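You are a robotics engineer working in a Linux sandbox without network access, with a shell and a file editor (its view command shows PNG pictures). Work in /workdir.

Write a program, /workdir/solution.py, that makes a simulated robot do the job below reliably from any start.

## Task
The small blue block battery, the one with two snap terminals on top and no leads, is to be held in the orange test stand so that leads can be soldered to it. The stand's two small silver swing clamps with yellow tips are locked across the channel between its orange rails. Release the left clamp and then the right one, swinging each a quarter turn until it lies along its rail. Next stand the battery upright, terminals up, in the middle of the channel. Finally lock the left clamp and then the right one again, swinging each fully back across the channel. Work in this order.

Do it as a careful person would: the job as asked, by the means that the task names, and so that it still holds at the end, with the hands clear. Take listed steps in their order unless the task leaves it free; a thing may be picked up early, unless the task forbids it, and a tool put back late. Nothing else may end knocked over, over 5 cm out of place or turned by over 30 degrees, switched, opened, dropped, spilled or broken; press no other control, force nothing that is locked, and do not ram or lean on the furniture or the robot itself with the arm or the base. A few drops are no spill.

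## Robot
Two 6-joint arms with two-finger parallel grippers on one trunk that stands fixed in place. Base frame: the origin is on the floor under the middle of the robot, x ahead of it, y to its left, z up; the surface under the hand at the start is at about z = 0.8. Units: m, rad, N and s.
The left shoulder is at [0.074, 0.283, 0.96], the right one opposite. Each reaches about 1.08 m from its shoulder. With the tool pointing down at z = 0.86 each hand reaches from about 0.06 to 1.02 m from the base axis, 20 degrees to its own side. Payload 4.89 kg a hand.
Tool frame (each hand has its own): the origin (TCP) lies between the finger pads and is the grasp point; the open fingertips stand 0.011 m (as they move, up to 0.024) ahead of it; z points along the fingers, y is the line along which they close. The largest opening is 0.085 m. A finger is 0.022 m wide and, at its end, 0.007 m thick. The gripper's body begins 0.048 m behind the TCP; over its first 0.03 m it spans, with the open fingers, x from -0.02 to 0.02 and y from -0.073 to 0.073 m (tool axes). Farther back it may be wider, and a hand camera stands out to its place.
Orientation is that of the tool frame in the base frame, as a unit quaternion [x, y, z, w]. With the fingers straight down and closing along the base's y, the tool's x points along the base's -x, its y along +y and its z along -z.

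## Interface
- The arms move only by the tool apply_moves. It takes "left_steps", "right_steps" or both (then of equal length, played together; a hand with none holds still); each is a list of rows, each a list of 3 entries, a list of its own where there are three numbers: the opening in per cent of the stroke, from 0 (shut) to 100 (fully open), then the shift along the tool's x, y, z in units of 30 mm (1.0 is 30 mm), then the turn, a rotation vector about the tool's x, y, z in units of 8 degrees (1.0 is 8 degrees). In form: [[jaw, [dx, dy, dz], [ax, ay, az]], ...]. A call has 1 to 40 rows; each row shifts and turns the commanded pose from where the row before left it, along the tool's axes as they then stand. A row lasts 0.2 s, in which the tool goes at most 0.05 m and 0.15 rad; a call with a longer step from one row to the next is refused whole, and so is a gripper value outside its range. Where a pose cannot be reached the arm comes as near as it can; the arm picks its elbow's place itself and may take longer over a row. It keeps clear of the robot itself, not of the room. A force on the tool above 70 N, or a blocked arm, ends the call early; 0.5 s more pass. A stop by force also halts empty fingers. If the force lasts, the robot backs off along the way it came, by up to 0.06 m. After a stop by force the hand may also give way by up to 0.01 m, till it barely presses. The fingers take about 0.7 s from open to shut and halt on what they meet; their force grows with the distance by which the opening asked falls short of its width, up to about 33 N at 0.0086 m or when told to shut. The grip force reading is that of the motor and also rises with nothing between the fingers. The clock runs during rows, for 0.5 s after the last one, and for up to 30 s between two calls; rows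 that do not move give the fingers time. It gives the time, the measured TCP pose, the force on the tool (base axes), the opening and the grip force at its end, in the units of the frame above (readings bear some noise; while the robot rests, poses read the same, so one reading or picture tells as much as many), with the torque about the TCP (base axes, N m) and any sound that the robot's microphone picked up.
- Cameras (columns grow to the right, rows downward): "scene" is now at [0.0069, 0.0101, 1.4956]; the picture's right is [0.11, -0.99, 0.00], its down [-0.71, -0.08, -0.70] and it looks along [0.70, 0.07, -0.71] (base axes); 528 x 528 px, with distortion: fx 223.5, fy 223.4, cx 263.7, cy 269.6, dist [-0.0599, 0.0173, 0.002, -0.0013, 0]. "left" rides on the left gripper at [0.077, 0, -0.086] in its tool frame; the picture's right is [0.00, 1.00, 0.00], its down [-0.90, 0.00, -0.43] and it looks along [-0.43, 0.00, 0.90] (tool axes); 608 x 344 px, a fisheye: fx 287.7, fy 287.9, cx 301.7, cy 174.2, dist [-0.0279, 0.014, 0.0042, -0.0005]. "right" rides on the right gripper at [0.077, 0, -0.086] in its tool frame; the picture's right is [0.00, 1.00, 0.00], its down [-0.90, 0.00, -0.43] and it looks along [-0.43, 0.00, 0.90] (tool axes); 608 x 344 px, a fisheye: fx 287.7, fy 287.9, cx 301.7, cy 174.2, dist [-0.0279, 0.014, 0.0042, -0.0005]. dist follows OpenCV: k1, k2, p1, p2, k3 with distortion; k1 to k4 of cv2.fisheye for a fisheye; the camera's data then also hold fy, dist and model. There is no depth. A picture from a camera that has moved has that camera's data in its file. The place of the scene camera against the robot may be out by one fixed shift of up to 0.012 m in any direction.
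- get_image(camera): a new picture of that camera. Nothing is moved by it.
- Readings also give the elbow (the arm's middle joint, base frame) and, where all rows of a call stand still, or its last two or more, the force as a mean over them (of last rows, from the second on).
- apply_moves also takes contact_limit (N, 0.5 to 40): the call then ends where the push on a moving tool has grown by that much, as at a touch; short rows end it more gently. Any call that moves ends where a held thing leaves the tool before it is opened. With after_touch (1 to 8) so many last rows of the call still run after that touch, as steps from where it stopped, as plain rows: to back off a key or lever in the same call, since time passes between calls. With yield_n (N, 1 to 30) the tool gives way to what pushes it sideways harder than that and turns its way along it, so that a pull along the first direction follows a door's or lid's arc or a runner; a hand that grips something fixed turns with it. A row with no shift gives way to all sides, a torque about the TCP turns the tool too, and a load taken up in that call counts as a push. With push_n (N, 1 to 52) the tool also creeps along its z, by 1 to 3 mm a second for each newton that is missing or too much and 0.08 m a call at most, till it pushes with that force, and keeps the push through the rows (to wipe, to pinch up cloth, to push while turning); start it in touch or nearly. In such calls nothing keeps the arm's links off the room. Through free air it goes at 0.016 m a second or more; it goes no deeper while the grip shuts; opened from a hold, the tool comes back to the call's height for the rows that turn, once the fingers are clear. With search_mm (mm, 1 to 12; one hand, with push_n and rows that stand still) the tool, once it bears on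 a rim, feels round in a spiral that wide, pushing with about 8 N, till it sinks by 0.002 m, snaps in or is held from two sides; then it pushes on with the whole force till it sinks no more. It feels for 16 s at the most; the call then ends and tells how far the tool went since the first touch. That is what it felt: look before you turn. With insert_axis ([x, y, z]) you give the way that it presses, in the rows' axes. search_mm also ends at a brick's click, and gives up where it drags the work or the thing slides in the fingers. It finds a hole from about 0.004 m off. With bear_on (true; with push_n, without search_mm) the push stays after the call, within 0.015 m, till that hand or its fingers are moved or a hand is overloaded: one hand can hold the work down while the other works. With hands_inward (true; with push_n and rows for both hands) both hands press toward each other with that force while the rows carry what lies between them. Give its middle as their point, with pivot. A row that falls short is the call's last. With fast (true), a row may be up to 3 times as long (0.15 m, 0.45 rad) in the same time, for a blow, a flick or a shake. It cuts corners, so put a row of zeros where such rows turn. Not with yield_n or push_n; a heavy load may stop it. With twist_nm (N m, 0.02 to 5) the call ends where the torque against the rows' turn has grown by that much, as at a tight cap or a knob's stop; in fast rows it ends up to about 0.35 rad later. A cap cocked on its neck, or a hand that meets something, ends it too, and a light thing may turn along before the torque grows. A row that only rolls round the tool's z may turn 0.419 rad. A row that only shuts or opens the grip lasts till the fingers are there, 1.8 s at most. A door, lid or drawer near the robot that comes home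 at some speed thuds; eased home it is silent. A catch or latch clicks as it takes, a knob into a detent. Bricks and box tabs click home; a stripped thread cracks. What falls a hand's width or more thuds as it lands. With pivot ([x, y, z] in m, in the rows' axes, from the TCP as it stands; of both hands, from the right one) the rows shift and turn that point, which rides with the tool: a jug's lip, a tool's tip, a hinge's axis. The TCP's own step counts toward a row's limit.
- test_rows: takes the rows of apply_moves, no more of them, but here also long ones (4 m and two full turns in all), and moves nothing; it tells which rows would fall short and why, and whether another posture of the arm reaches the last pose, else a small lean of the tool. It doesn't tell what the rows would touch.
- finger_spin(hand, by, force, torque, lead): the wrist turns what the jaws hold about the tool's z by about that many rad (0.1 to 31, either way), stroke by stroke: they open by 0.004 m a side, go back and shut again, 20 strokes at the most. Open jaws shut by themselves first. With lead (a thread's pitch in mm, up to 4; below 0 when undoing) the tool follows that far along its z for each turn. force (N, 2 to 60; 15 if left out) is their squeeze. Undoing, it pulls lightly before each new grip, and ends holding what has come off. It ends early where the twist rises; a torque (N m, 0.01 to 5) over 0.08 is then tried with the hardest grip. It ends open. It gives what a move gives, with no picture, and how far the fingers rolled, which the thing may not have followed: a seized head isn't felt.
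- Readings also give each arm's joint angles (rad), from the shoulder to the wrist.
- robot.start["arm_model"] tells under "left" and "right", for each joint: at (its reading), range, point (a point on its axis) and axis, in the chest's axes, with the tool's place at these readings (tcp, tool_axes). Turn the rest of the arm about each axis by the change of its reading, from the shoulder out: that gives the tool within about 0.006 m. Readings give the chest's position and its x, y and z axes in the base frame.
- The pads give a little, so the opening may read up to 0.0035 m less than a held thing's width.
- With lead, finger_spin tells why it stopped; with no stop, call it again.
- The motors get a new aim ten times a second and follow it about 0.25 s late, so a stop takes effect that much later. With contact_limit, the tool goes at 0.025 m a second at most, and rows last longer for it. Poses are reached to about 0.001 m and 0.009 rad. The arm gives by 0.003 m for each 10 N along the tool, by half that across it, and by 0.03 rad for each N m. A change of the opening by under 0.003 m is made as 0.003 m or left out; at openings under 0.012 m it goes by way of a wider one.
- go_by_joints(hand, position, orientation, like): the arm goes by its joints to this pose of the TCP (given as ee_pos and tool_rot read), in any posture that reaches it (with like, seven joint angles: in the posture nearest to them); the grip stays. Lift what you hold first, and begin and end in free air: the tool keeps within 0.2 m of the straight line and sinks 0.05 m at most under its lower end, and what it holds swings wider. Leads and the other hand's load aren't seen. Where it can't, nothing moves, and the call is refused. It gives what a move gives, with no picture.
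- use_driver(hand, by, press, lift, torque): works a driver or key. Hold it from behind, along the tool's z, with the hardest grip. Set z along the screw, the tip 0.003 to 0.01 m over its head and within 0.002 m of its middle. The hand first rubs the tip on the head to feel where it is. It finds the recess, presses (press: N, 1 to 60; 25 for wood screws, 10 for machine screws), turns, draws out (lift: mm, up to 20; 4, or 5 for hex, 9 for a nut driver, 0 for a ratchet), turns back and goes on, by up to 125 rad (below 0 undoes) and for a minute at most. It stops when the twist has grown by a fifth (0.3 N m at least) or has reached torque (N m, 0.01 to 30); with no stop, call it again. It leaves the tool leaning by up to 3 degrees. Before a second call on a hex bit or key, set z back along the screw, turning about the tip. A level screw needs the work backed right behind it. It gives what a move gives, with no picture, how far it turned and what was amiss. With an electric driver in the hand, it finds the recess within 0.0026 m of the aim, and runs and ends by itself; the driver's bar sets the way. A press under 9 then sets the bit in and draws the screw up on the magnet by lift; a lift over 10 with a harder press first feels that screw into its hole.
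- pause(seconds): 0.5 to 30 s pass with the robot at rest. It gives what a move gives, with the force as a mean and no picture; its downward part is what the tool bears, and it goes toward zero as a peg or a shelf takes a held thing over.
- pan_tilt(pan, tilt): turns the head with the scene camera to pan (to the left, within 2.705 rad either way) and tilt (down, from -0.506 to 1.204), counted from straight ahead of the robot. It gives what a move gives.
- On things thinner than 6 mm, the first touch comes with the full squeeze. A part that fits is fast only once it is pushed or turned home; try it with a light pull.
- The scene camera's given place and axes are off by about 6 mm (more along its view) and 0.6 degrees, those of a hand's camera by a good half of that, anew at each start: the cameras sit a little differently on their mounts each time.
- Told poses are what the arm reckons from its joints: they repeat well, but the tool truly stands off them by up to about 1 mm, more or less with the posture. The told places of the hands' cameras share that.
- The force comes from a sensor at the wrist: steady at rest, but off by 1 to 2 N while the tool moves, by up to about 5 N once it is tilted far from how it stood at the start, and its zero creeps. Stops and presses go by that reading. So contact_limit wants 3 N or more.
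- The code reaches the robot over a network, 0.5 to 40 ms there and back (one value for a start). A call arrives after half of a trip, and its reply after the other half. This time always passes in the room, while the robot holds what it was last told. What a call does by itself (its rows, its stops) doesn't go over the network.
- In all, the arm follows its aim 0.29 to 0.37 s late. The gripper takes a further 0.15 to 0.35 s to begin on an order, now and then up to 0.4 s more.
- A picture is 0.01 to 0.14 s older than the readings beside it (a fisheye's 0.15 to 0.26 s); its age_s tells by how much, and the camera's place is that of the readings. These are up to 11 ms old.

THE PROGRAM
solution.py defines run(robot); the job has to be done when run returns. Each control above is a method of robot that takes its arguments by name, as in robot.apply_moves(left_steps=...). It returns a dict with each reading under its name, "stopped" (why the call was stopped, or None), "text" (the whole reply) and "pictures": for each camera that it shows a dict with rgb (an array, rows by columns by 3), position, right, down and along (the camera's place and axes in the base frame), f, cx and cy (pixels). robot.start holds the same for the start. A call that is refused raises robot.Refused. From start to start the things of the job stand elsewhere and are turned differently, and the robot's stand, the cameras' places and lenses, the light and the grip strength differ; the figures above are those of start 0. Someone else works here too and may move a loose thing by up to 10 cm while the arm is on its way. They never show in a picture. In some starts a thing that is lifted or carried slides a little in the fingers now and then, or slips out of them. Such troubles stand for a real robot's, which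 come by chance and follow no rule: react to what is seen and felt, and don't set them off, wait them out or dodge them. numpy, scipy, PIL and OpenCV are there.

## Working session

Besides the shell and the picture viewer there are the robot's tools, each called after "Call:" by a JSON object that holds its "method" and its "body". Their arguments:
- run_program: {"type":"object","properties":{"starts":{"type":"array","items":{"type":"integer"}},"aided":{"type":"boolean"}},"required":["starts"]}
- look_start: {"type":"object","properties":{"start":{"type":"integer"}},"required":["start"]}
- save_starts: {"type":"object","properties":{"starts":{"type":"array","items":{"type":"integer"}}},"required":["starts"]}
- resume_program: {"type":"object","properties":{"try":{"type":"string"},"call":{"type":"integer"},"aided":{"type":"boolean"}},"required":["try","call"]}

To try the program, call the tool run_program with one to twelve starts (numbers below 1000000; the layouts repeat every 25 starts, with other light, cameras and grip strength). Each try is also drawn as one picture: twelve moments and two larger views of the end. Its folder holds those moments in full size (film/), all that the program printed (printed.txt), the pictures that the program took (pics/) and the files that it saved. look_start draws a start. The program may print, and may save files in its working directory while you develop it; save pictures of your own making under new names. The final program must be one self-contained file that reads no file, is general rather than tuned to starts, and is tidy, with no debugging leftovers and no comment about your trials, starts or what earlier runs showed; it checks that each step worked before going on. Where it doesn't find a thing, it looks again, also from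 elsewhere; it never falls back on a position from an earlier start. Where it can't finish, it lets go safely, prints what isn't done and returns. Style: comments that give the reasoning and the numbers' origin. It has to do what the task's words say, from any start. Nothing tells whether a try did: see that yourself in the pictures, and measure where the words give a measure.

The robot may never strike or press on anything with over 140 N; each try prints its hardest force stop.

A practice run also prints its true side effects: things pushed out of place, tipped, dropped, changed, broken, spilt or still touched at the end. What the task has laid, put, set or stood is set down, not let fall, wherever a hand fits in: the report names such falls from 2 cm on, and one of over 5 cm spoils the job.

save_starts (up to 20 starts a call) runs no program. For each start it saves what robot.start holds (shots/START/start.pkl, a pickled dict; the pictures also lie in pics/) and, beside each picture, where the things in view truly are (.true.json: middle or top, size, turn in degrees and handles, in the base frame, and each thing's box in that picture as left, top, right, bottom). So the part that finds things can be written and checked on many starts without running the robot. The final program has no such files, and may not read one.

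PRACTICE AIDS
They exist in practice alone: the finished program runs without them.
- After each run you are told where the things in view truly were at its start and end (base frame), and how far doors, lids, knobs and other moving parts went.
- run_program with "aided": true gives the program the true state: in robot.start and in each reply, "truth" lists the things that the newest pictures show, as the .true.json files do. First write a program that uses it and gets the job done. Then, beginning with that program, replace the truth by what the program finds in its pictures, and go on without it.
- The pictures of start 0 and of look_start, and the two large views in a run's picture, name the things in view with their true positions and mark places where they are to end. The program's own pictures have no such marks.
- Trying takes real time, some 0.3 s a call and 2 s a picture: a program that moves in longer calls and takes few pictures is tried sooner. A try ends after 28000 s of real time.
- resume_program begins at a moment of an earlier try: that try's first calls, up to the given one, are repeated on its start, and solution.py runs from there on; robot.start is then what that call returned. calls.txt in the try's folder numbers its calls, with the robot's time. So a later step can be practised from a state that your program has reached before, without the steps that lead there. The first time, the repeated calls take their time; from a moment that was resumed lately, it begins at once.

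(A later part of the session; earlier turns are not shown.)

View /tmp/m.png

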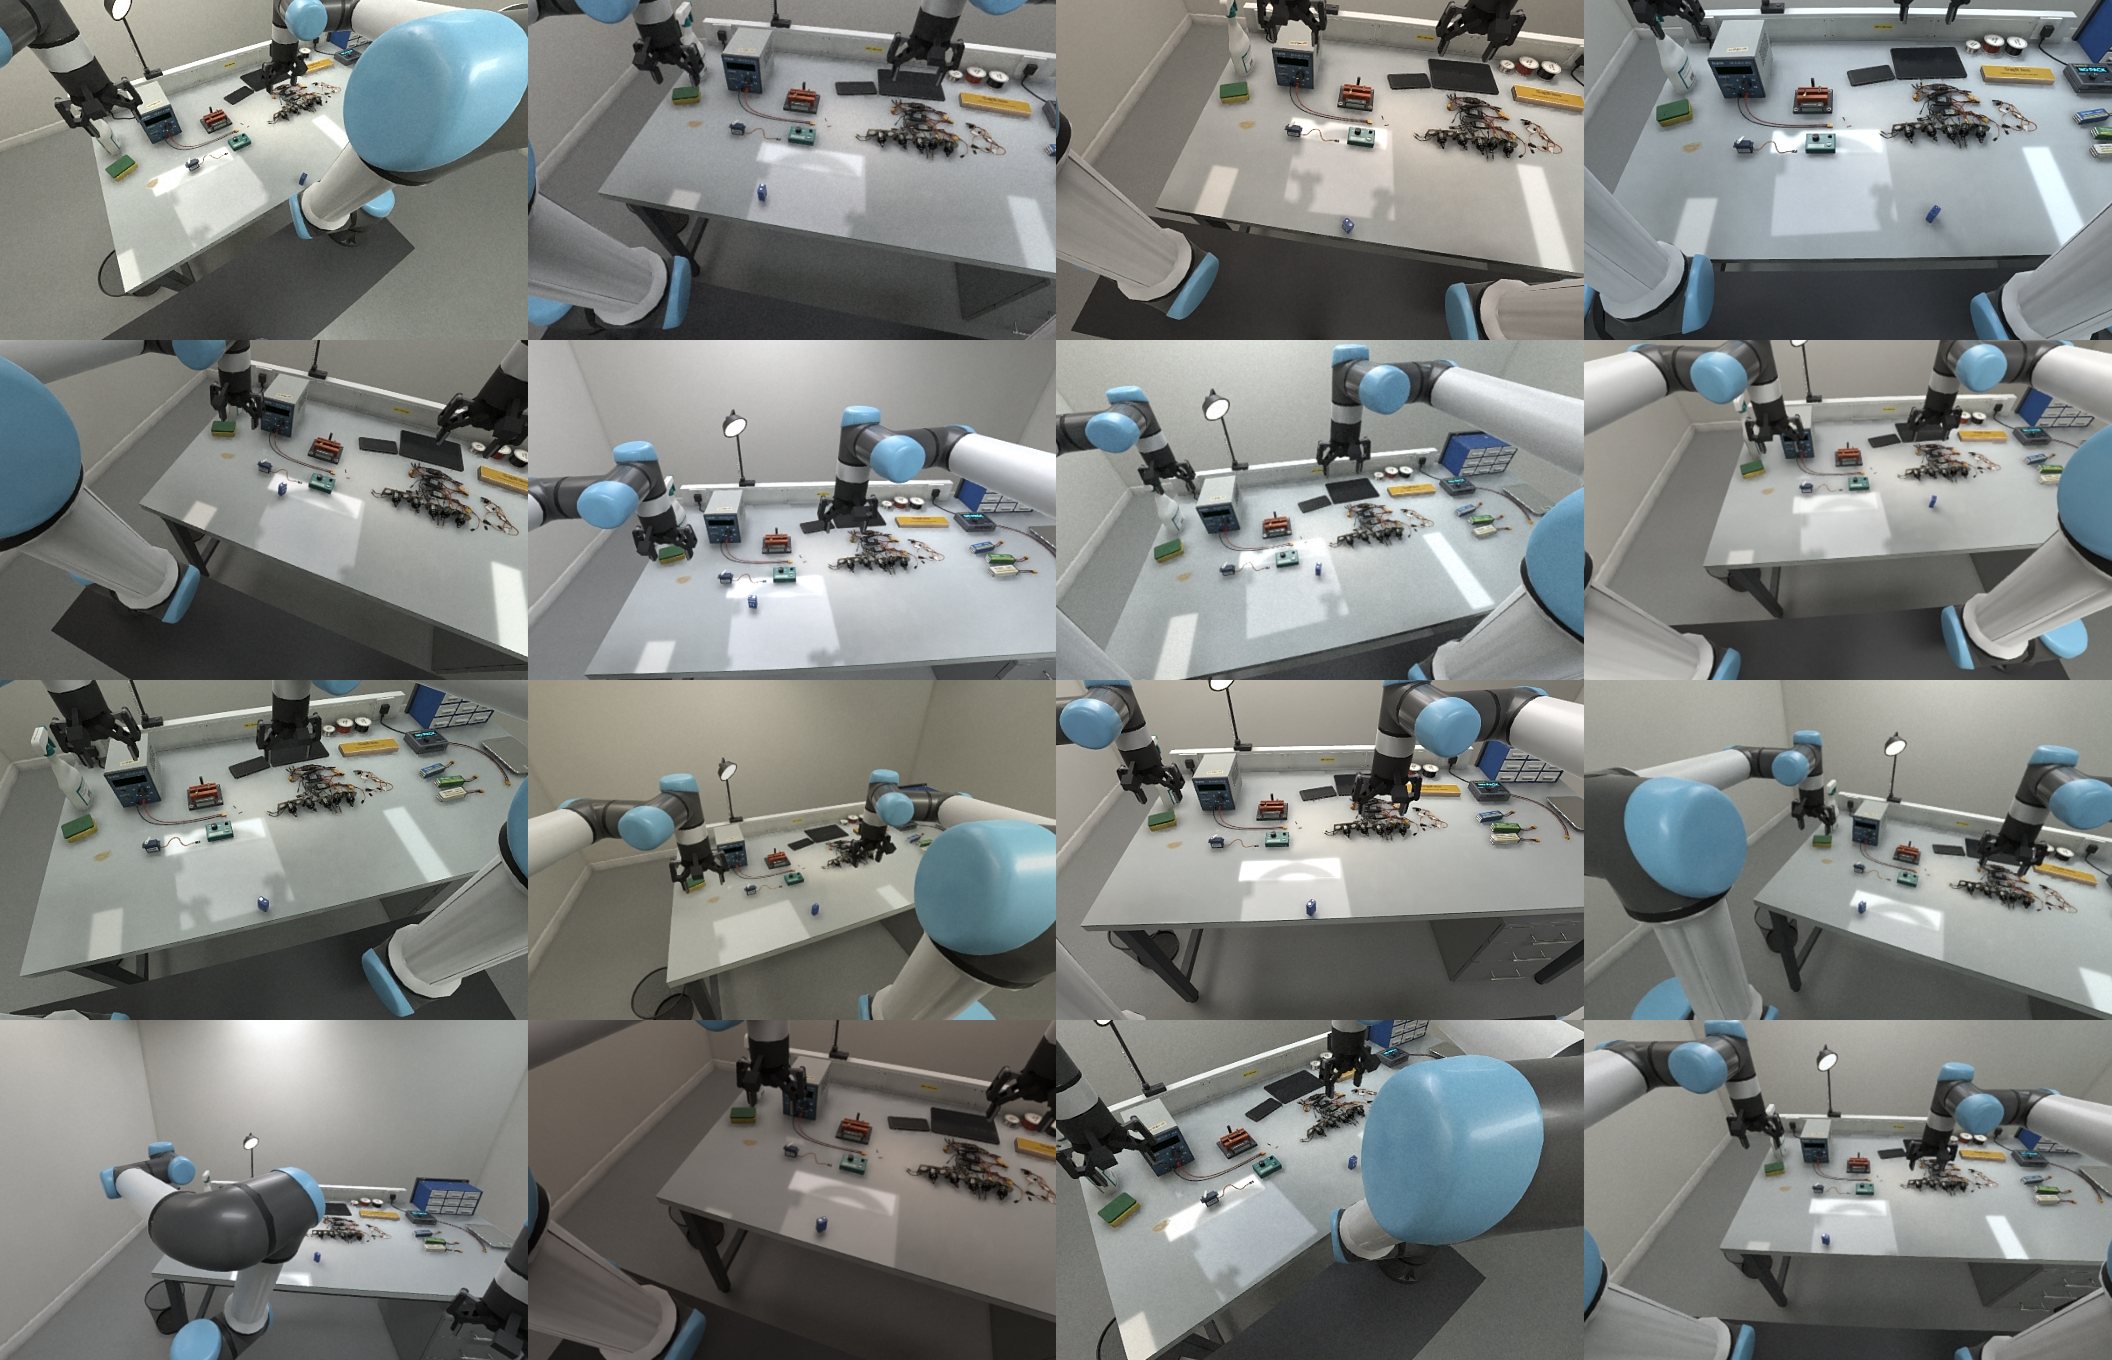

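```bash
mkdir -p /workdir/dev; cd /workdir; cat > dev/base.py <<'E'
import numpy as np, cv2, pickle
from scipy.spatial.transform import Rotation as Rot

def down(yaw, tilt=0.0):
    """tool pointing down; camera side (tool +x) toward -heading; tilt>0 leans fingers toward heading"""
    R = np.array([[-1,0,0],[0,1,0],[0,0,-1.0]])
    return Rot.from_euler('z',yaw).as_matrix() @ Rot.from_euler('y',-tilt).as_matrix() @ R

class Arm:
    def __init__(s, robot, hand):
        s.r=robot; s.h=hand; s.last=robot.start; s.jaw=100
    @property
    def p(s): return np.array(s.last[s.h+'_ee_pos'])
    @property
    def R(s): return Rot.from_quat(s.last[s.h+'_tool_rot']).as_matrix()
    def rows(s, way, step=0.04, turn=0.13):
        p,R=s.p,s.R; out=[]
        for q,Q in way:
            q=np.array(q,float)
            rv=Rot.from_matrix(R.T@Q).as_rotvec()
            n=max(1,int(np.ceil(max(np.linalg.norm(q-p)/step,np.linalg.norm(rv)/turn))))
            d=(q-p)/n
            for i in range(n):
                out.append([s.jaw,list(R.T@d/0.03),list(np.degrees(rv/n)/8)])
                R=R@Rot.from_rotvec(rv/n).as_matrix()
            p=q
        return out
    def go(s,q,Q=None,step=0.04,**kw):
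        return s.path([(q,s.R if Q is None else Q)],step=step,**kw)
    def path(s,way,step=0.04,turn=0.13,**kw):
        rows=s.rows(way,step,turn)
        for i in range(0,len(rows),40):
            s.last=s.r.apply_moves(**{s.h+'_steps':rows[i:i+40]},**kw)
            if s.last['stopped']: print('STOP',s.last['stopped']); break
        return s.last
    def grip(s,jaw):
        s.jaw=jaw
        s.last=s.r.apply_moves(**{s.h+'_steps':[[jaw,[0,0,0],[0,0,0]]]})
        return s.last
    def pic(s,cam=None):
        cam=cam or s.h
        r=s.r.get_image(camera=cam)
        return r['pictures'][cam]
def truth(rep,name):
    t=rep['truth']
    if isinstance(t,dict): t=t['things']
    for x in t:
        if x['name']==name: return x
E
cat dev/base.py > solution.py; cat >> solution.py <<'E'
def run(robot):
    print(robot.start['truth'])
    a=Arm(robot,'left')
    c=np.array(truth(robot.start,'test stand channel')['top'])
    b=np.array(truth(robot.start,'block battery')['centre'])
    pics=[]
    r=a.go(c+[0,0,0.2],down(0))
    print(r['text']); print(r.keys(), r['pictures'].keys())
    pics.append(a.pic())
    for off,yaw,tilt in [([0,0,0.1],0,0),([0,0,0.06],0,0),([0.04,0,0.07],0,0),([0.04,0,0.07],0,-0.43),([-0.04,0,0.06],0,0.5),([0,0,0.1],0,0),([0,0,0.07],np.pi/2,0),([0,-0.04,0.06],np.pi/2,0.5),([0,0,0.1],0,0),([0,0,0.07],-np.pi/4,0)]:
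        r=a.go(c+off,down(yaw,tilt))
        print(off,a.p-c, r['left_joint angles'])
        robot.pause(seconds=0.5)
        pics.append(a.pic())
    a.go(c+[0,0,0.2],down(0))
    for off,yaw,tilt in [([0,0,0.2],0,0),([0,0,0.08],0,0),([0.04,0,0.07],0,-0.43),([0,0,0.07],1.0,0.4)]:
        r=a.go(b+off,down(yaw,tilt))
        robot.pause(seconds=0.5)
        pics.append(a.pic())
    pickle.dump(pics,open('pics.pkl','wb'))
E
```

```text
(no output)
```

Call:
{"method": "run_program", "body": {"starts": [0], "aided": true}}

```text
start 0: the program ran to its end; ended at 47 s after 45 calls; force stops 0; side effects: none; picture: runs/004_start0/film.png
truly, at the start (base frame, m): left stand clamp middle [0.769, 0.211, 0.848], turned to 90.0 degrees (shut 0.0, open 90.0); right stand clamp middle [0.791, 0.168, 0.848], turned to 90.0 degrees (shut 0.0, open 90.0); block battery middle [0.344, 0.102, 0.824], turned 62.0 degrees; test stand channel top [0.78, 0.19, 0.84], turned -90.0 degrees; first motor bell middle [0.643, -0.091, 0.815], turned to -0.0 degrees (shut 0.0, open 360.0); first brushless motor middle [0.663, -0.09, 0.817], turned -85.0 degrees; motor lead middle [0.658, -0.08, 0.814]; motor lead middle [0.654, -0.071, 0.812]; motor lead middle [0.649, -0.068, 0.809]; second motor bell middle [0.648, -0.156, 0.815], turned to -0.5 degrees (shut 0.0, open 360.0); second brushless motor middle [0.667, -0.15, 0.816], turned -71.0 degrees; servo horn middle [0.601, 0.376, 0.84], turned to -31.0 degrees (shut -60.0, open 60.0); third motor bell middle [0.641, -0.214, 0.815], turned to -0.0 degrees (shut 0.0, open 360.0); third brushless motor middle [0.66, -0.212, 0.816], turned -85.0 degrees; motor lead middle [0.645, -0.226, 0.808]; motor lead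 middle [0.643, -0.22, 0.804]
truly, at the end (base frame, m): left stand clamp middle [0.769, 0.211, 0.848], turned to 90.0 degrees (shut 0.0, open 90.0); right stand clamp middle [0.791, 0.168, 0.848], turned to 90.0 degrees (shut 0.0, open 90.0); block battery middle [0.344, 0.102, 0.824], turned 62.0 degrees; test stand channel top [0.78, 0.19, 0.84], turned -90.0 degrees; tester power key middle [0.597, 0.136, 0.823], slid to -0.0 (shut 0.0, open 0.002); servo tester middle [0.61, 0.16, 0.815], turned -90.0 degrees; throttle knob middle [0.617, 0.173, 0.829], turned to 0.0 degrees (shut 0.0, open 240.0); servo plug middle [0.59, 0.233, 0.801], turned 180.0 degrees; first motor bell middle [0.643, -0.091, 0.815], turned to -0.0 degrees (shut 0.0, open 360.0); first brushless motor middle [0.663, -0.09, 0.817], turned -85.0 degrees; motor lead middle [0.658, -0.08, 0.814]; motor lead middle [0.654, -0.071, 0.812]; motor lead middle [0.649, -0.068, 0.809]; second motor bell middle [0.648, -0.156, 0.815], turned to -0.5 degrees (shut 0.0, open 360.0); second brushless motor middle [0.667, -0.15, 0.816], turned -71.0 degrees; first motor phase c bullet plug middle [0.646, -0.043, 0.803], turned 76.0 degrees
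truly, parts that move: left stand clamp turns from 0 (shut) to 90 (open) degrees: 90 at the start, 90 to 90 on the way, 90 at the end; right stand clamp turns from 0 (shut) to 90 (open) degrees: 90 at the start, 90 to 90 on the way, 90 at the end; first motor bell turns from 0 (shut) to 360 (open) degrees: -0 at the start, -0 to -0 on the way, -0 at the end; second motor bell turns from 0 (shut) to 360 (open) degrees: -0.5 at the start, -0.5 to -0.5 on the way, -0.5 at the end; servo horn turns from -60 (shut) to 60 (open) degrees: -31 at the start, -31 to -31 on the way, -31 at the end; third motor bell turns from 0 (shut) to 360 (open) degrees: -0 at the start, -0 to -0 on the way, -0 at the end; tachometer power key slides from 0 (shut) to 2 (open) mm: -0 at the start, -0 to -0 on the way, -0 at the end; voltage knob turns from 0 (shut) to 240 (open) degrees: 0 at the start, 0 to 0 on the way, 0 at the end
[0.658, -0.198, 0.802], [0.658, -0.193, 0.803], [0.612, -0.25, 0.809], [0.616, -0.25, 0.811]], 'top_z': 0.819}, {'name': 'motor lead', 'centre': [0.643, -0.22, 0.804], 'corners': [[0.657, -0.221, 0.803], [0.656, -0.193, 0.808], [0.61, -0.236, 0.803], [0.614, -0.237, 0.803]], 'top_z': 0.808}]
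clock: 2.4
left_ee_pos: [0.7793, 0.19, 1.0401]
left_tool_rot: [0.0, 1.0, 0.001, -0.001]
left_ft_force: [0.3, -0.1, 0.2]
left_wrist_torque: [0.0, 0.05, -0.01]
left_gripper_width: 0.0852
left_finger_force: 0.1
left_joint angles: [0.131, 0.635, 0.0, 0.984, 1.618, 1.573, 0.131]
left_elbow: [0.3091, 0.3799, 1.3021]
right_ee_pos: [0.5543, -0.0832, 1.0978]
right_tool_rot: [0.003, 1.0, 0.001, 0.001]
right_ft_force: [1.2, -0.5, 1.0]
right_wrist_torque: [0.05, 0.17, 0.01]
right_gripper_width: 0.0852
right_finger_force: 0.1
right_joint angles: [0.372, 0.218, 0.0, 1.442, 1.663, 1.571, 0.377]
right_elbow: [0.1431, -0.3799, 1.375]
left joints allow a turn about the tool's z of: [3.142, -2.793]
chest position: [-0.0003, 0.0, 0.9601]
chest axes: [[1.0, -0.0001, 0.0002], [0.0001, 1.0, 0.0], [-0.0002, 0.0, 1.0]]
head pan, tilt: [0.108, 0.794]
dict_keys(['stopped', 'text', 'clock', 'left_ee_pos', 'left_tool_rot', 'left_ft_force', 'left_wrist_torque', 'left_gripper_width', 'left_finger_force', 'left_joint angles', 'left_elbow', 'right_ee_pos', 'right_tool_rot', 'right_ft_force', 'right_wrist_torque', 'right_gripper_width', 'right_finger_force', 'right_joint angles', 'right_elbow', "left joints allow a turn about the tool's z of", 'chest position', 'chest axes', 'head pan, tilt', 'truth', 'pictures']) dict_keys([])
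[0, 0, 0.1] [8.000e-04 1.000e-04 1.001e-01] [0.131, 0.682, 0.0, 1.168, 1.848, 1.571, 0.131]
[0, 0, 0.06] [0.     0.0002 0.0593] [0.131, 0.712, 0.0, 1.223, 1.937, 1.571, 0.131]
[0.04, 0, 0.07] [3.92e-02 1.00e-04 7.06e-02] [0.124, 0.798, 0.0, 1.042, 1.838, 1.571, 0.124]
[0.04, 0, 0.07] [ 0.0405 -0.0004  0.0691] [0.11, 1.283, 0.0, 0.054, 0.916, 1.525, 0.101]
[-0.04, 0, 0.06] [-0.0404  0.0003  0.0603] [0.164, 0.527, 0.0, 1.775, 2.796, 1.648, 0.143]
[0, 0, 0.1] [0.0002 0.0003 0.1002] [0.129, 0.679, 0.0, 1.173, 1.852, 1.567, 0.134]
[0, 0, 0.07] [0.     0.     0.0703] [0.131, 0.703, 0.0, 1.211, 1.915, 1.571, 1.7]
[0, -0.04, 0.06] [ 0.0005 -0.0397  0.059 ] [0.328, 0.883, 0.0, 0.949, 1.662, 2.046, 1.939]
[0, 0, 0.1] [0.000e+00 1.000e-04 1.008e-01] [0.129, 0.679, 0.0, 1.173, 1.852, 1.567, 0.129]
[0, 0, 0.07] [-2.00e-04 -1.00e-04  7.01e-02] [0.131, 0.705, 0.0, 1.208, 1.908, 1.569, -0.654]
```

```bash
cd /workdir; ls runs/004_start0 runs/004_start0/pics | head -70; cat > dev/mont.py <<'E'
import sys,pickle,numpy as np
from PIL import Image
def mont(ims,cols,out,scale=1):
    ims=[Image.fromarray(i) if isinstance(i,np.ndarray) else i for i in ims]
    ims=[i.resize((int(i.width*scale),int(i.height*scale)),Image.BICUBIC) for i in ims]
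    w=max(i.width for i in ims);h=max(i.height for i in ims)
    W=Image.new('RGB',(w*cols,h*((len(ims)+cols-1)//cols)))
    for k,i in enumerate(ims): W.paste(i,(w*(k%cols),h*(k//cols)))
    W.save(out)
E
cd dev; python3 -c "
from mont import *
P=pickle.load(open('../runs/004_start0/pics.pkl','rb'))
mont([p['rgb'] for p in P],3,'/tmp/m.png')
"
```

```text
runs/004_start0:
calls.txt
film
film.png
pics
pics.pkl
printed.txt
solution.py

runs/004_start0/pics:
000_left.json
000_left.png
000_right.json
000_right.png
000_scene.json
000_scene.png
002_left.json
002_left.png
005_left.json
005_left.png
009_left.json
009_left.png
012_left.json
012_left.png
016_left.json
016_left.png
019_left.json
019_left.png
023_left.json
023_left.png
026_left.json
026_left.png
030_left.json
030_left.png
034_left.json
034_left.png
037_left.json
037_left.png
042_left.json
042_left.png
046_left.json
046_left.png
049_left.json
049_left.png
053_left.json
053_left.png
```

View /tmp/m.png

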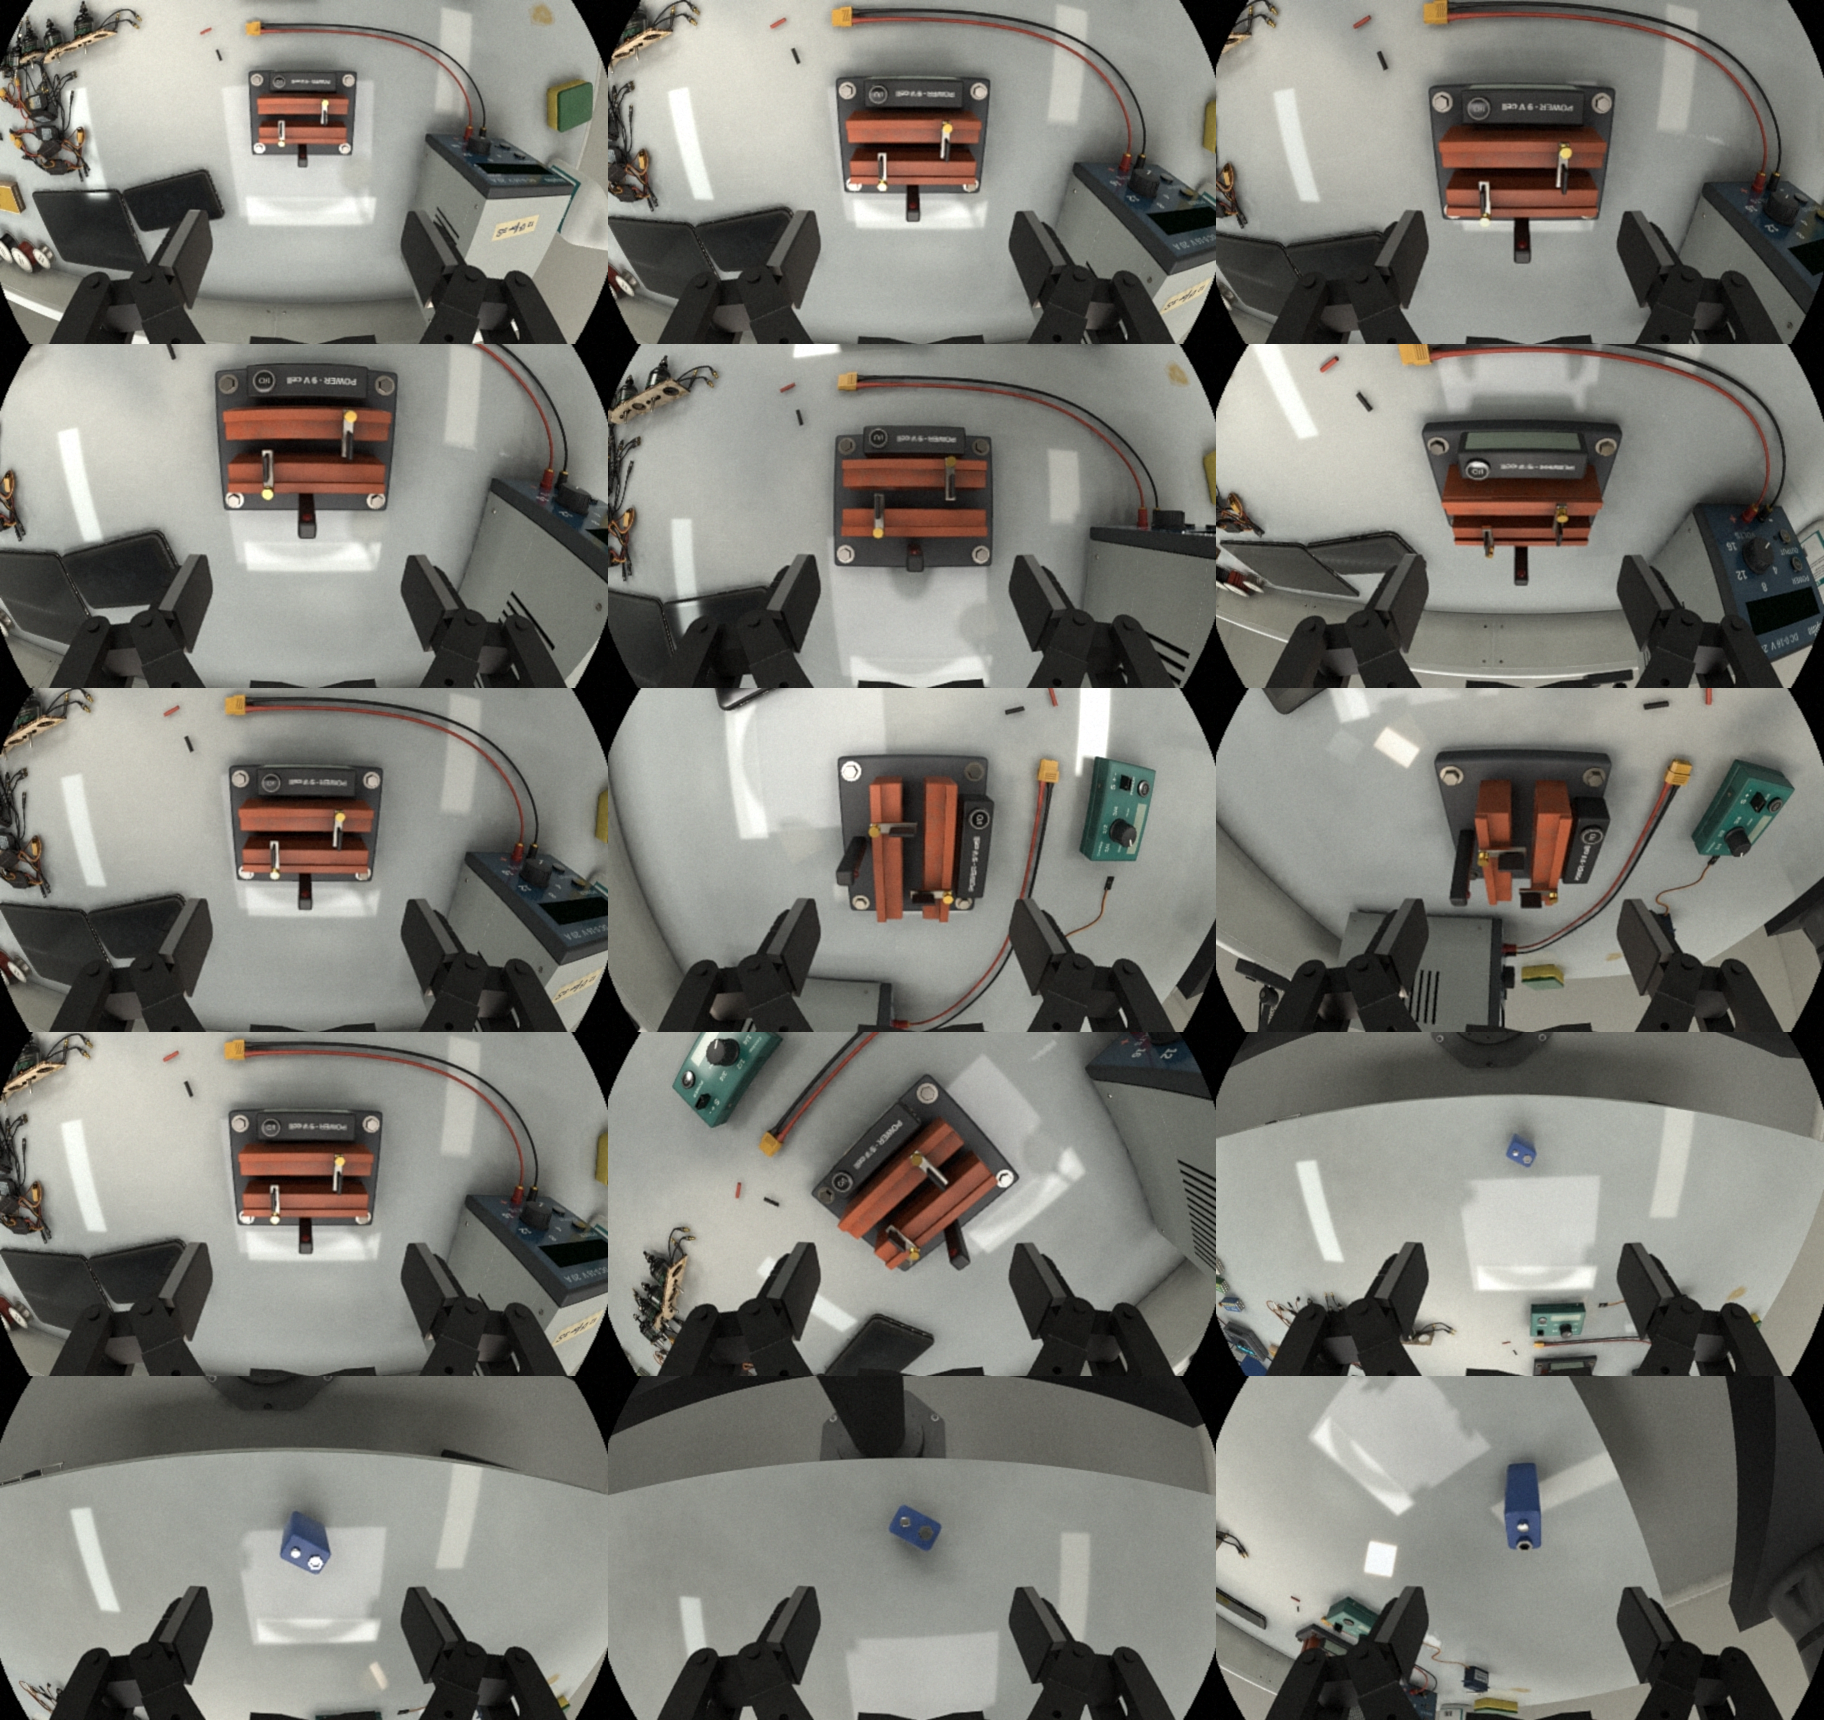

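```bash
cd /workdir/dev; python3 -c "
from mont import *
P=pickle.load(open('../runs/004_start0/pics.pkl','rb'))
c=[(2,200,70),(3,200,10),(4,200,60),(5,200,60),(7,200,50),(8,200,50)]
mont([P[i]['rgb'][y:y+200,x:x+220] for i,x,y in c],3,'/tmp/m.png',3)
"
```

```text
(no output)
```

View /tmp/m.png

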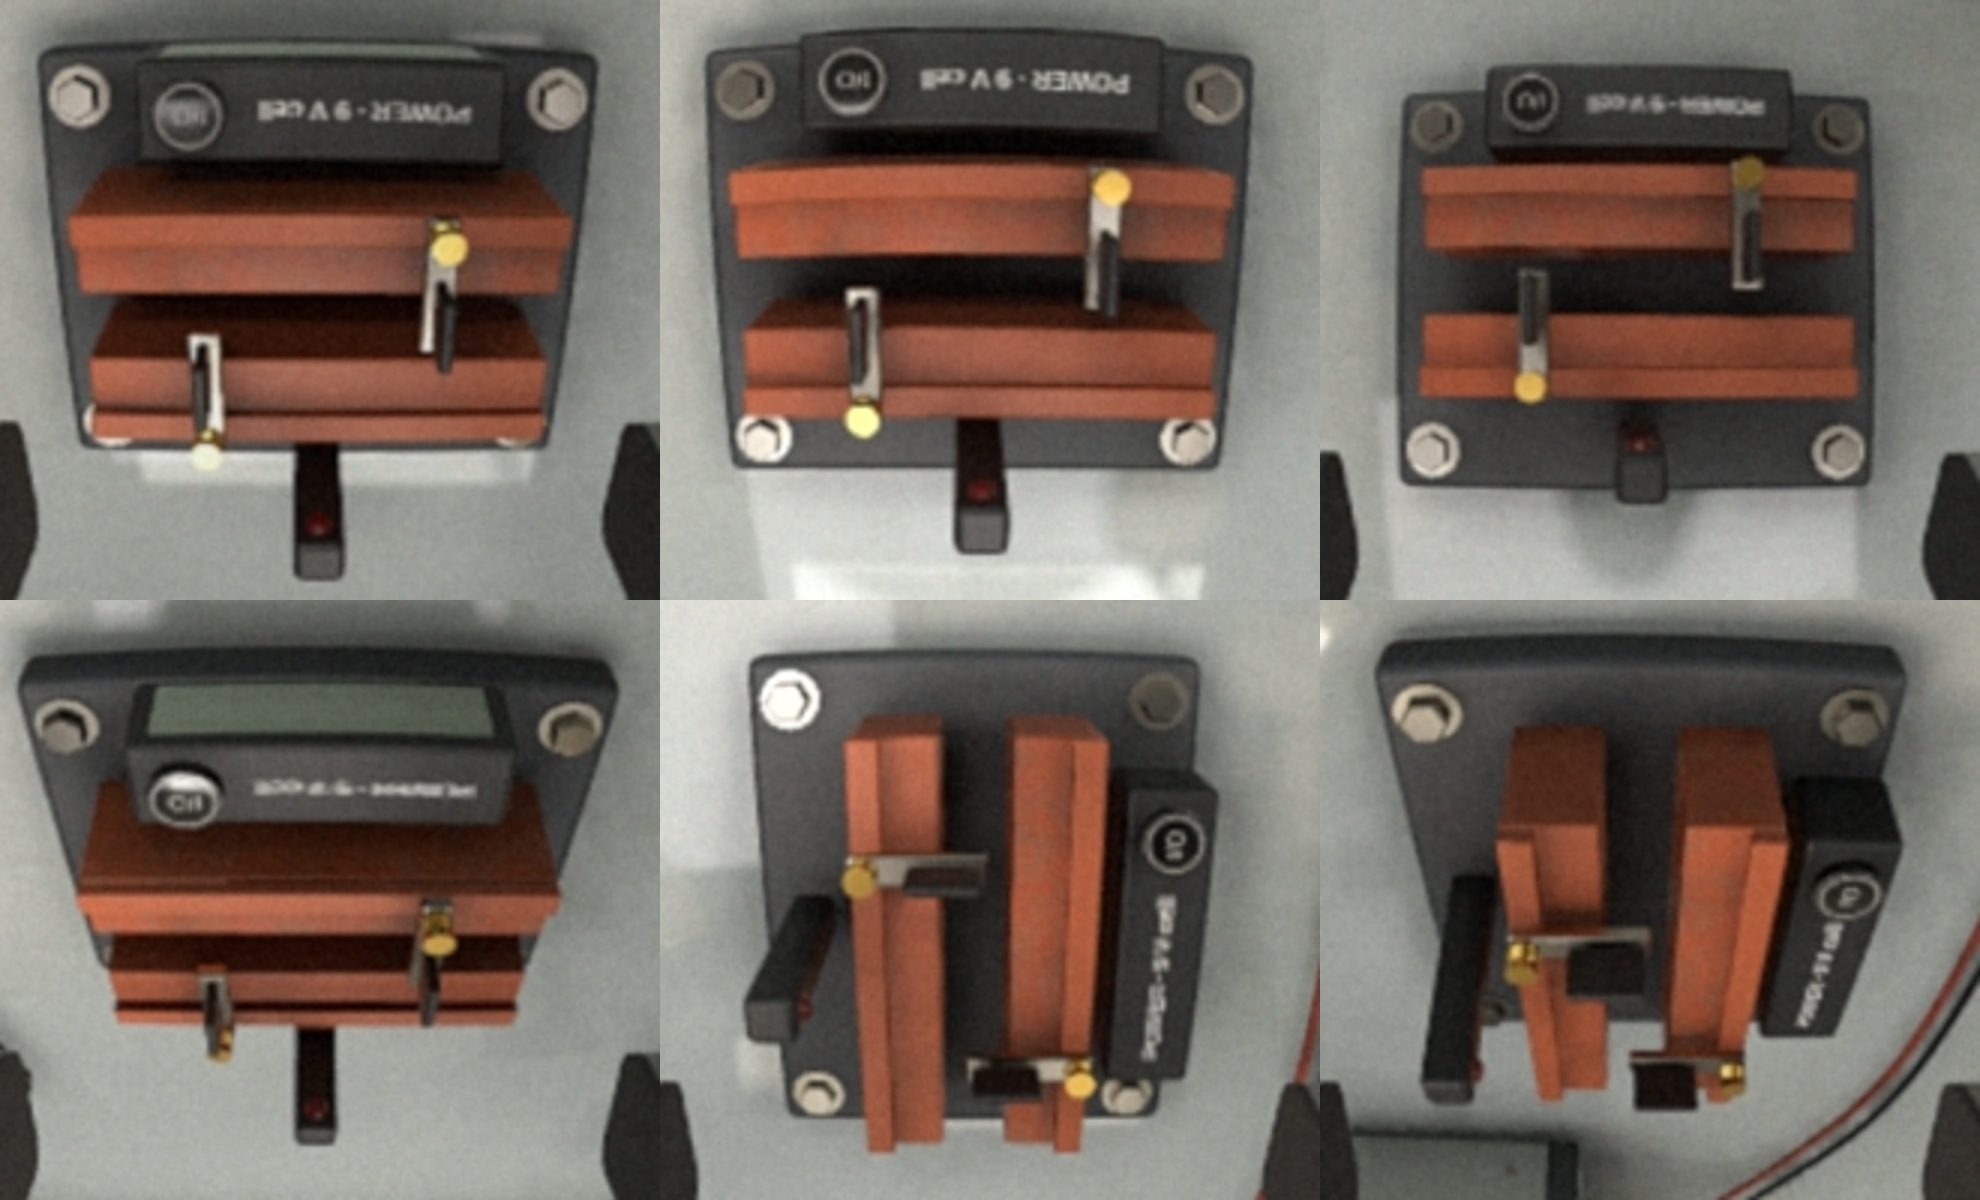

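```bash
cd /workdir/dev; cat > cam.py <<'E'
import numpy as np, cv2
def axes(p): return np.array([p['right'],p['down'],p['along']],float)
def project(p,X):
    X=np.atleast_2d(np.asarray(X,float)); c=(X-np.asarray(p['position']))@axes(p).T
    k=np.asarray(p['dist'],float)
    if p['model']=='fisheye':
        r=np.hypot(c[:,0],c[:,1])+1e-12; t=np.arctan2(r,c[:,2]); t2=t*t
        s=t*(1+t2*(k[0]+t2*(k[1]+t2*(k[2]+t2*k[3]))))/r
        x,y=c[:,0]*s,c[:,1]*s
    else:
        a,b=c[:,0]/c[:,2],c[:,1]/c[:,2]; r2=a*a+b*b; s=1+r2*(k[0]+r2*(k[1]+r2*k[4]))
        x=a*s+2*k[2]*a*b+k[3]*(r2+2*a*a); y=b*s+k[2]*(r2+2*b*b)+2*k[3]*a*b
    return np.stack([p['cx']+p['f']*x,p['cy']+p['fy']*y],1)
def rays(p,uv):
    uv=np.atleast_2d(np.asarray(uv,float)); K=np.array([[p['f'],0,p['cx']],[0,p['fy'],p['cy']],[0,0,1.]])
    k=np.asarray(p['dist'],float)
    n=(cv2.fisheye.undistortPoints(uv[:,None],K,k) if p['model']=='fisheye' else cv2.undistortPoints(uv[:,None],K,k))[:,0]
    d=np.c_[n,np.ones(len(n))]@axes(p); return d/np.linalg.norm(d,axis=1)[:,None]
def tri(obs):
    A=np.zeros((3,3));b=np.zeros(3)
    for p,uv in obs:
        d=rays(p,uv)[0];M=np.eye(3)-np.outer(d,d);A+=M;b+=M@p['position']
    X=np.linalg.solve(A,b)
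    return X,[np.round(project(p,X)[0]-uv,1).tolist() for p,uv in obs]
E
cat > t1.py <<'E'
from cam import *; import pickle
P=pickle.load(open('../runs/004_start0/pics.pkl','rb'))
c=[(2,200,70),(3,200,10),(4,200,60),(5,200,60),(7,200,50),(8,200,50)]
def o(X,Y):
    k=int(X//660)+3*int(Y//600); i,x,y=c[k]
    return P[i],np.array([x+(X%660+.5)/3-.5,y+(Y%600+.5)/3-.5])
pts={'Rcap':[(206,458),(863,420),(1530,387),(858,880),(1521,966)],
'Lcap':[(449,248),(1112,187),(1748,172),(440,942),(1080,1083),(1733,1081)],
'post':[(319,557),(981,528),(1641,477),(316,1130),(771,1019),(1448,1088)],
'Rfin_tip':[(980,893),(1643,993),(1530,274),(857,299)],
'Rfin_in':[(905,893),(1568,993),(1529,345),(857,381)],
'Lfin_tip':[(444,371),(1108,315),(974,1095),(1636,1107),(428,1024)],
'Lfin_in':[(1041,1097),(1698,1108),(1108,235)],
'Rbar_tip-y':[(190,335),(847,289),(1520,270),(987,854),(1650,928)],
'near lip outer -y':[(68,214),(730,172),(1422,169),(79,893),(1108,738),(1787,840)],
'near lip outer +y':[(571,216),(1234,176),(1857,171),(559,894),(1081,1150)],
'near ledge inner -y':[(80,291),(738,256),(1426,248),(1013,736),(1685,826)],
'far ledge inner -y':[(91,358),(745,328),(1424,316),(941,736),(1603,826)],
'far lip outer -y':[(95,438),(745,415),(1421,394),(847,741),(1497,840),(118,1022)],
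'far lip outer +y':[(545,440),(1214,418),(1858,394),(868,1151),(516,1024)],
'far lip inner -y':[(1421,370),(876,740),(1529,840),(744,386)],
'key':[(188,117),(852,80),(1530,101),(185,800),(1174,843),(1849,895)],
'bolt near -y':[(77,98),(742,88),(1436,124),(65,732),(1159,700),(1855,722)],
'bolt far +y':[(1188,440),(1839,452),(818,1095)],
'base near -y':[(38,52),(704,52),(1402,94),(1198,657)],
}
for n,l in pts.items():
    X,e=tri([o(*q) for q in l]); print(n,np.round((X-[.78,.19,.84])*1000,1),e)
E
python3 t1.py
```

```text
Rcap [ 20.3 -20.1   4. ] [[-1.0, -3.4], [-2.0, 0.6], [-1.1, 3.8], [1.2, 4.7], [0.4, -0.3]]
Lcap [-23.7  24.7   5.7] [[-1.6, -1.5], [-2.5, 1.3], [-1.1, 3.9], [-0.7, -4.6], [0.7, 4.6], [1.0, 2.5]]
post [36.2  2.4 17.8] [[-1.0, -1.0], [-1.7, 0.8], [-1.4, 3.6], [-0.5, -1.8], [1.9, 4.9], [0.8, -0.0]]
Rfin_tip [ -3.3 -19.4   8.1] [[2.3, 3.8], [2.5, -2.3], [-0.8, 2.7], [-1.4, 2.1]]
Rfin_in [ 10.8 -19.8   8.7] [[1.6, 3.7], [1.5, -1.9], [-1.3, 2.6], [-1.2, 0.3]]
Lfin_tip [-1.  24.4 10.4] [[-1.9, -0.3], [-1.9, 2.1], [0.3, 5.0], [0.1, 0.1], [-1.0, -3.0]]
Lfin_in [-15.3  24.1   9.6] [[1.0, 2.8], [0.6, -1.7], [-1.7, 1.9]]
Rbar_tip-y [ -3.9 -22.9  -2.7] [[-1.6, -3.6], [-1.8, 0.4], [-0.9, 4.1], [0.5, 4.7], [1.0, -0.2]]
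near lip outer -y [-26.7 -44.7  -3.4] [[-1.1, -0.4], [-2.0, 1.7], [-0.5, 3.5], [-3.8, -3.9], [0.5, 6.8], [1.3, 1.4]]
near lip outer +y [-26.9  49.1  -1.8] [[-1.3, -0.3], [-2.4, 0.6], [-2.3, 2.4], [1.1, -2.5], [1.3, 5.2]]
near ledge inner -y [ -9.7 -45.1  -8.1] [[-0.8, -1.8], [-1.5, 1.2], [-1.3, 3.4], [1.9, 4.8], [1.5, -1.6]]
far ledge inner -y [  4.8 -45.   -8. ] [[-1.6, -2.5], [-1.9, 0.8], [-0.6, 2.5], [0.7, 5.2], [0.4, -1.3]]
far lip outer -y [ 22.3 -45.   -3.3] [[-1.3, -1.5], [-1.4, 1.5], [-1.1, 3.2], [1.0, 5.5], [0.9, 0.8], [-1.7, -2.2]]
far lip outer +y [22.3 49.8 -2.4] [[-2.0, -1.5], [-1.6, 1.1], [-1.5, 3.3], [2.2, 5.4], [-0.1, -2.0]]
far lip inner -y [ 16.5 -45.4  -5.3] [[-1.0, 2.2], [1.8, 4.3], [1.9, -2.6], [-1.7, 1.1]]
key [-43.2 -22.1 -10.8] [[-1.3, -0.9], [-2.1, 1.4], [-0.9, 3.7], [-2.5, -3.9], [0.9, 5.8], [0.8, 1.4]]
bolt near -y [-43.3 -49.  -31.6] [[-1.1, -0.2], [-1.7, 2.2], [-1.3, 3.7], [-2.8, -4.0], [1.4, 5.9], [1.3, 1.4]]
bolt far +y [ 40.8  56.1 -41.2] [[-0.5, -1.4], [-0.5, 2.8], [1.5, 1.0]]
base near -y [-54.4 -60.3 -41.4] [[-1.5, -2.8], [-1.5, 0.4], [-0.3, 3.6], [1.4, 3.2]]
```

```bash
cd /workdir/dev; cat >> cam.py <<'E'
from scipy.spatial.transform import Rotation as Rot
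def corrected(p,e):
    A=axes(p); q=dict(p); q['position']=np.asarray(p['position'])+A.T@e[:3]
    B=Rot.from_rotvec(e[3:6]).as_matrix()@A
    q['right'],q['down'],q['along']=B
    if len(e)>6:
        q['f']=p['f']*(1+e[6]); q['fy']=p['fy']*(1+e[6])
    return q
E
cat >> t1.py <<'E'
from scipy.optimize import least_squares
print()
names=list(pts); O=[[o(*q) for q in pts[n]] for n in names]
X0=np.array([tri(l)[0] for l in O])
for ne in (6,7):
    def f(x):
        e=x[:ne];X=x[ne:].reshape(-1,3);r=[]
        for l,xx in zip(O,X):
            for p,uv in l: r+=list(project(corrected(p,e),xx)[0]-uv)
        return np.r_[r,e[:3]/0.01,e[3:]/0.02]
    s=least_squares(f,np.r_[np.zeros(ne),X0.ravel()],loss='soft_l1',f_scale=0.7,x_scale=0.001)
    print(np.round(s.x[:ne]*1000,2),np.std(s.fun))
    for n,x in zip(names,s.x[ne:].reshape(-1,3)): print(n,np.round((x-[.78,.19,.84])*1000,1))
E
python3 t1.py | tail -41
```

```text
[-2.97  3.46  1.93  6.22 -5.37  2.66] 0.46342337043301635
Rcap [ 22.2 -20.5  10.7]
Lcap [-20.2  22.4  11.3]
post [37.5  1.  23.4]
Rfin_tip [  0.1 -19.9  15.3]
Rfin_in [ 13.4 -20.1  15.6]
Lfin_tip [ 1.1 22.3 16.1]
Lfin_in [-12.3  21.5  17. ]
Rbar_tip-y [ -0.9 -23.2   4.2]
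near lip outer -y [-22.9 -44.6   1.9]
near lip outer +y [-23.   46.6   2.4]
near ledge inner -y [ -6.3 -44.4  -1.2]
far ledge inner -y [  7.6 -44.2  -1. ]
far lip outer -y [ 24.3 -44.5   2.5]
far lip outer +y [24.5 47.   2.9]
far lip inner -y [ 19.  -44.3   2. ]
key [-38.9 -22.8  -5.3]
bolt near -y [-38.9 -48.6 -25.6]
bolt far +y [ 40.6  50.3 -25.6]
base near -y [-48.4 -58.4 -31.1]
[-2.95  3.47  1.44  6.12 -5.2   2.73  3.01] 0.4624352481941812
Rcap [ 22.2 -20.5  10.7]
Lcap [-20.2  22.4  11.3]
post [37.5  1.  23.4]
Rfin_tip [  0.1 -19.9  15.3]
Rfin_in [ 13.4 -20.1  15.6]
Lfin_tip [ 1.1 22.3 16.1]
Lfin_in [-12.3  21.6  16.9]
Rbar_tip-y [ -0.9 -23.2   4.2]
near lip outer -y [-22.9 -44.6   1.9]
near lip outer +y [-23.   46.6   2.4]
near ledge inner -y [ -6.3 -44.4  -1.2]
far ledge inner -y [  7.6 -44.2  -1. ]
far lip outer -y [ 24.3 -44.5   2.5]
far lip outer +y [24.5 47.   2.9]
far lip inner -y [ 19.  -44.3   2. ]
key [-38.9 -22.8  -5.4]
bolt near -y [-38.9 -48.6 -25.6]
bolt far +y [ 40.6  50.3 -25.5]
base near -y [-48.3 -58.3 -31.1]
```

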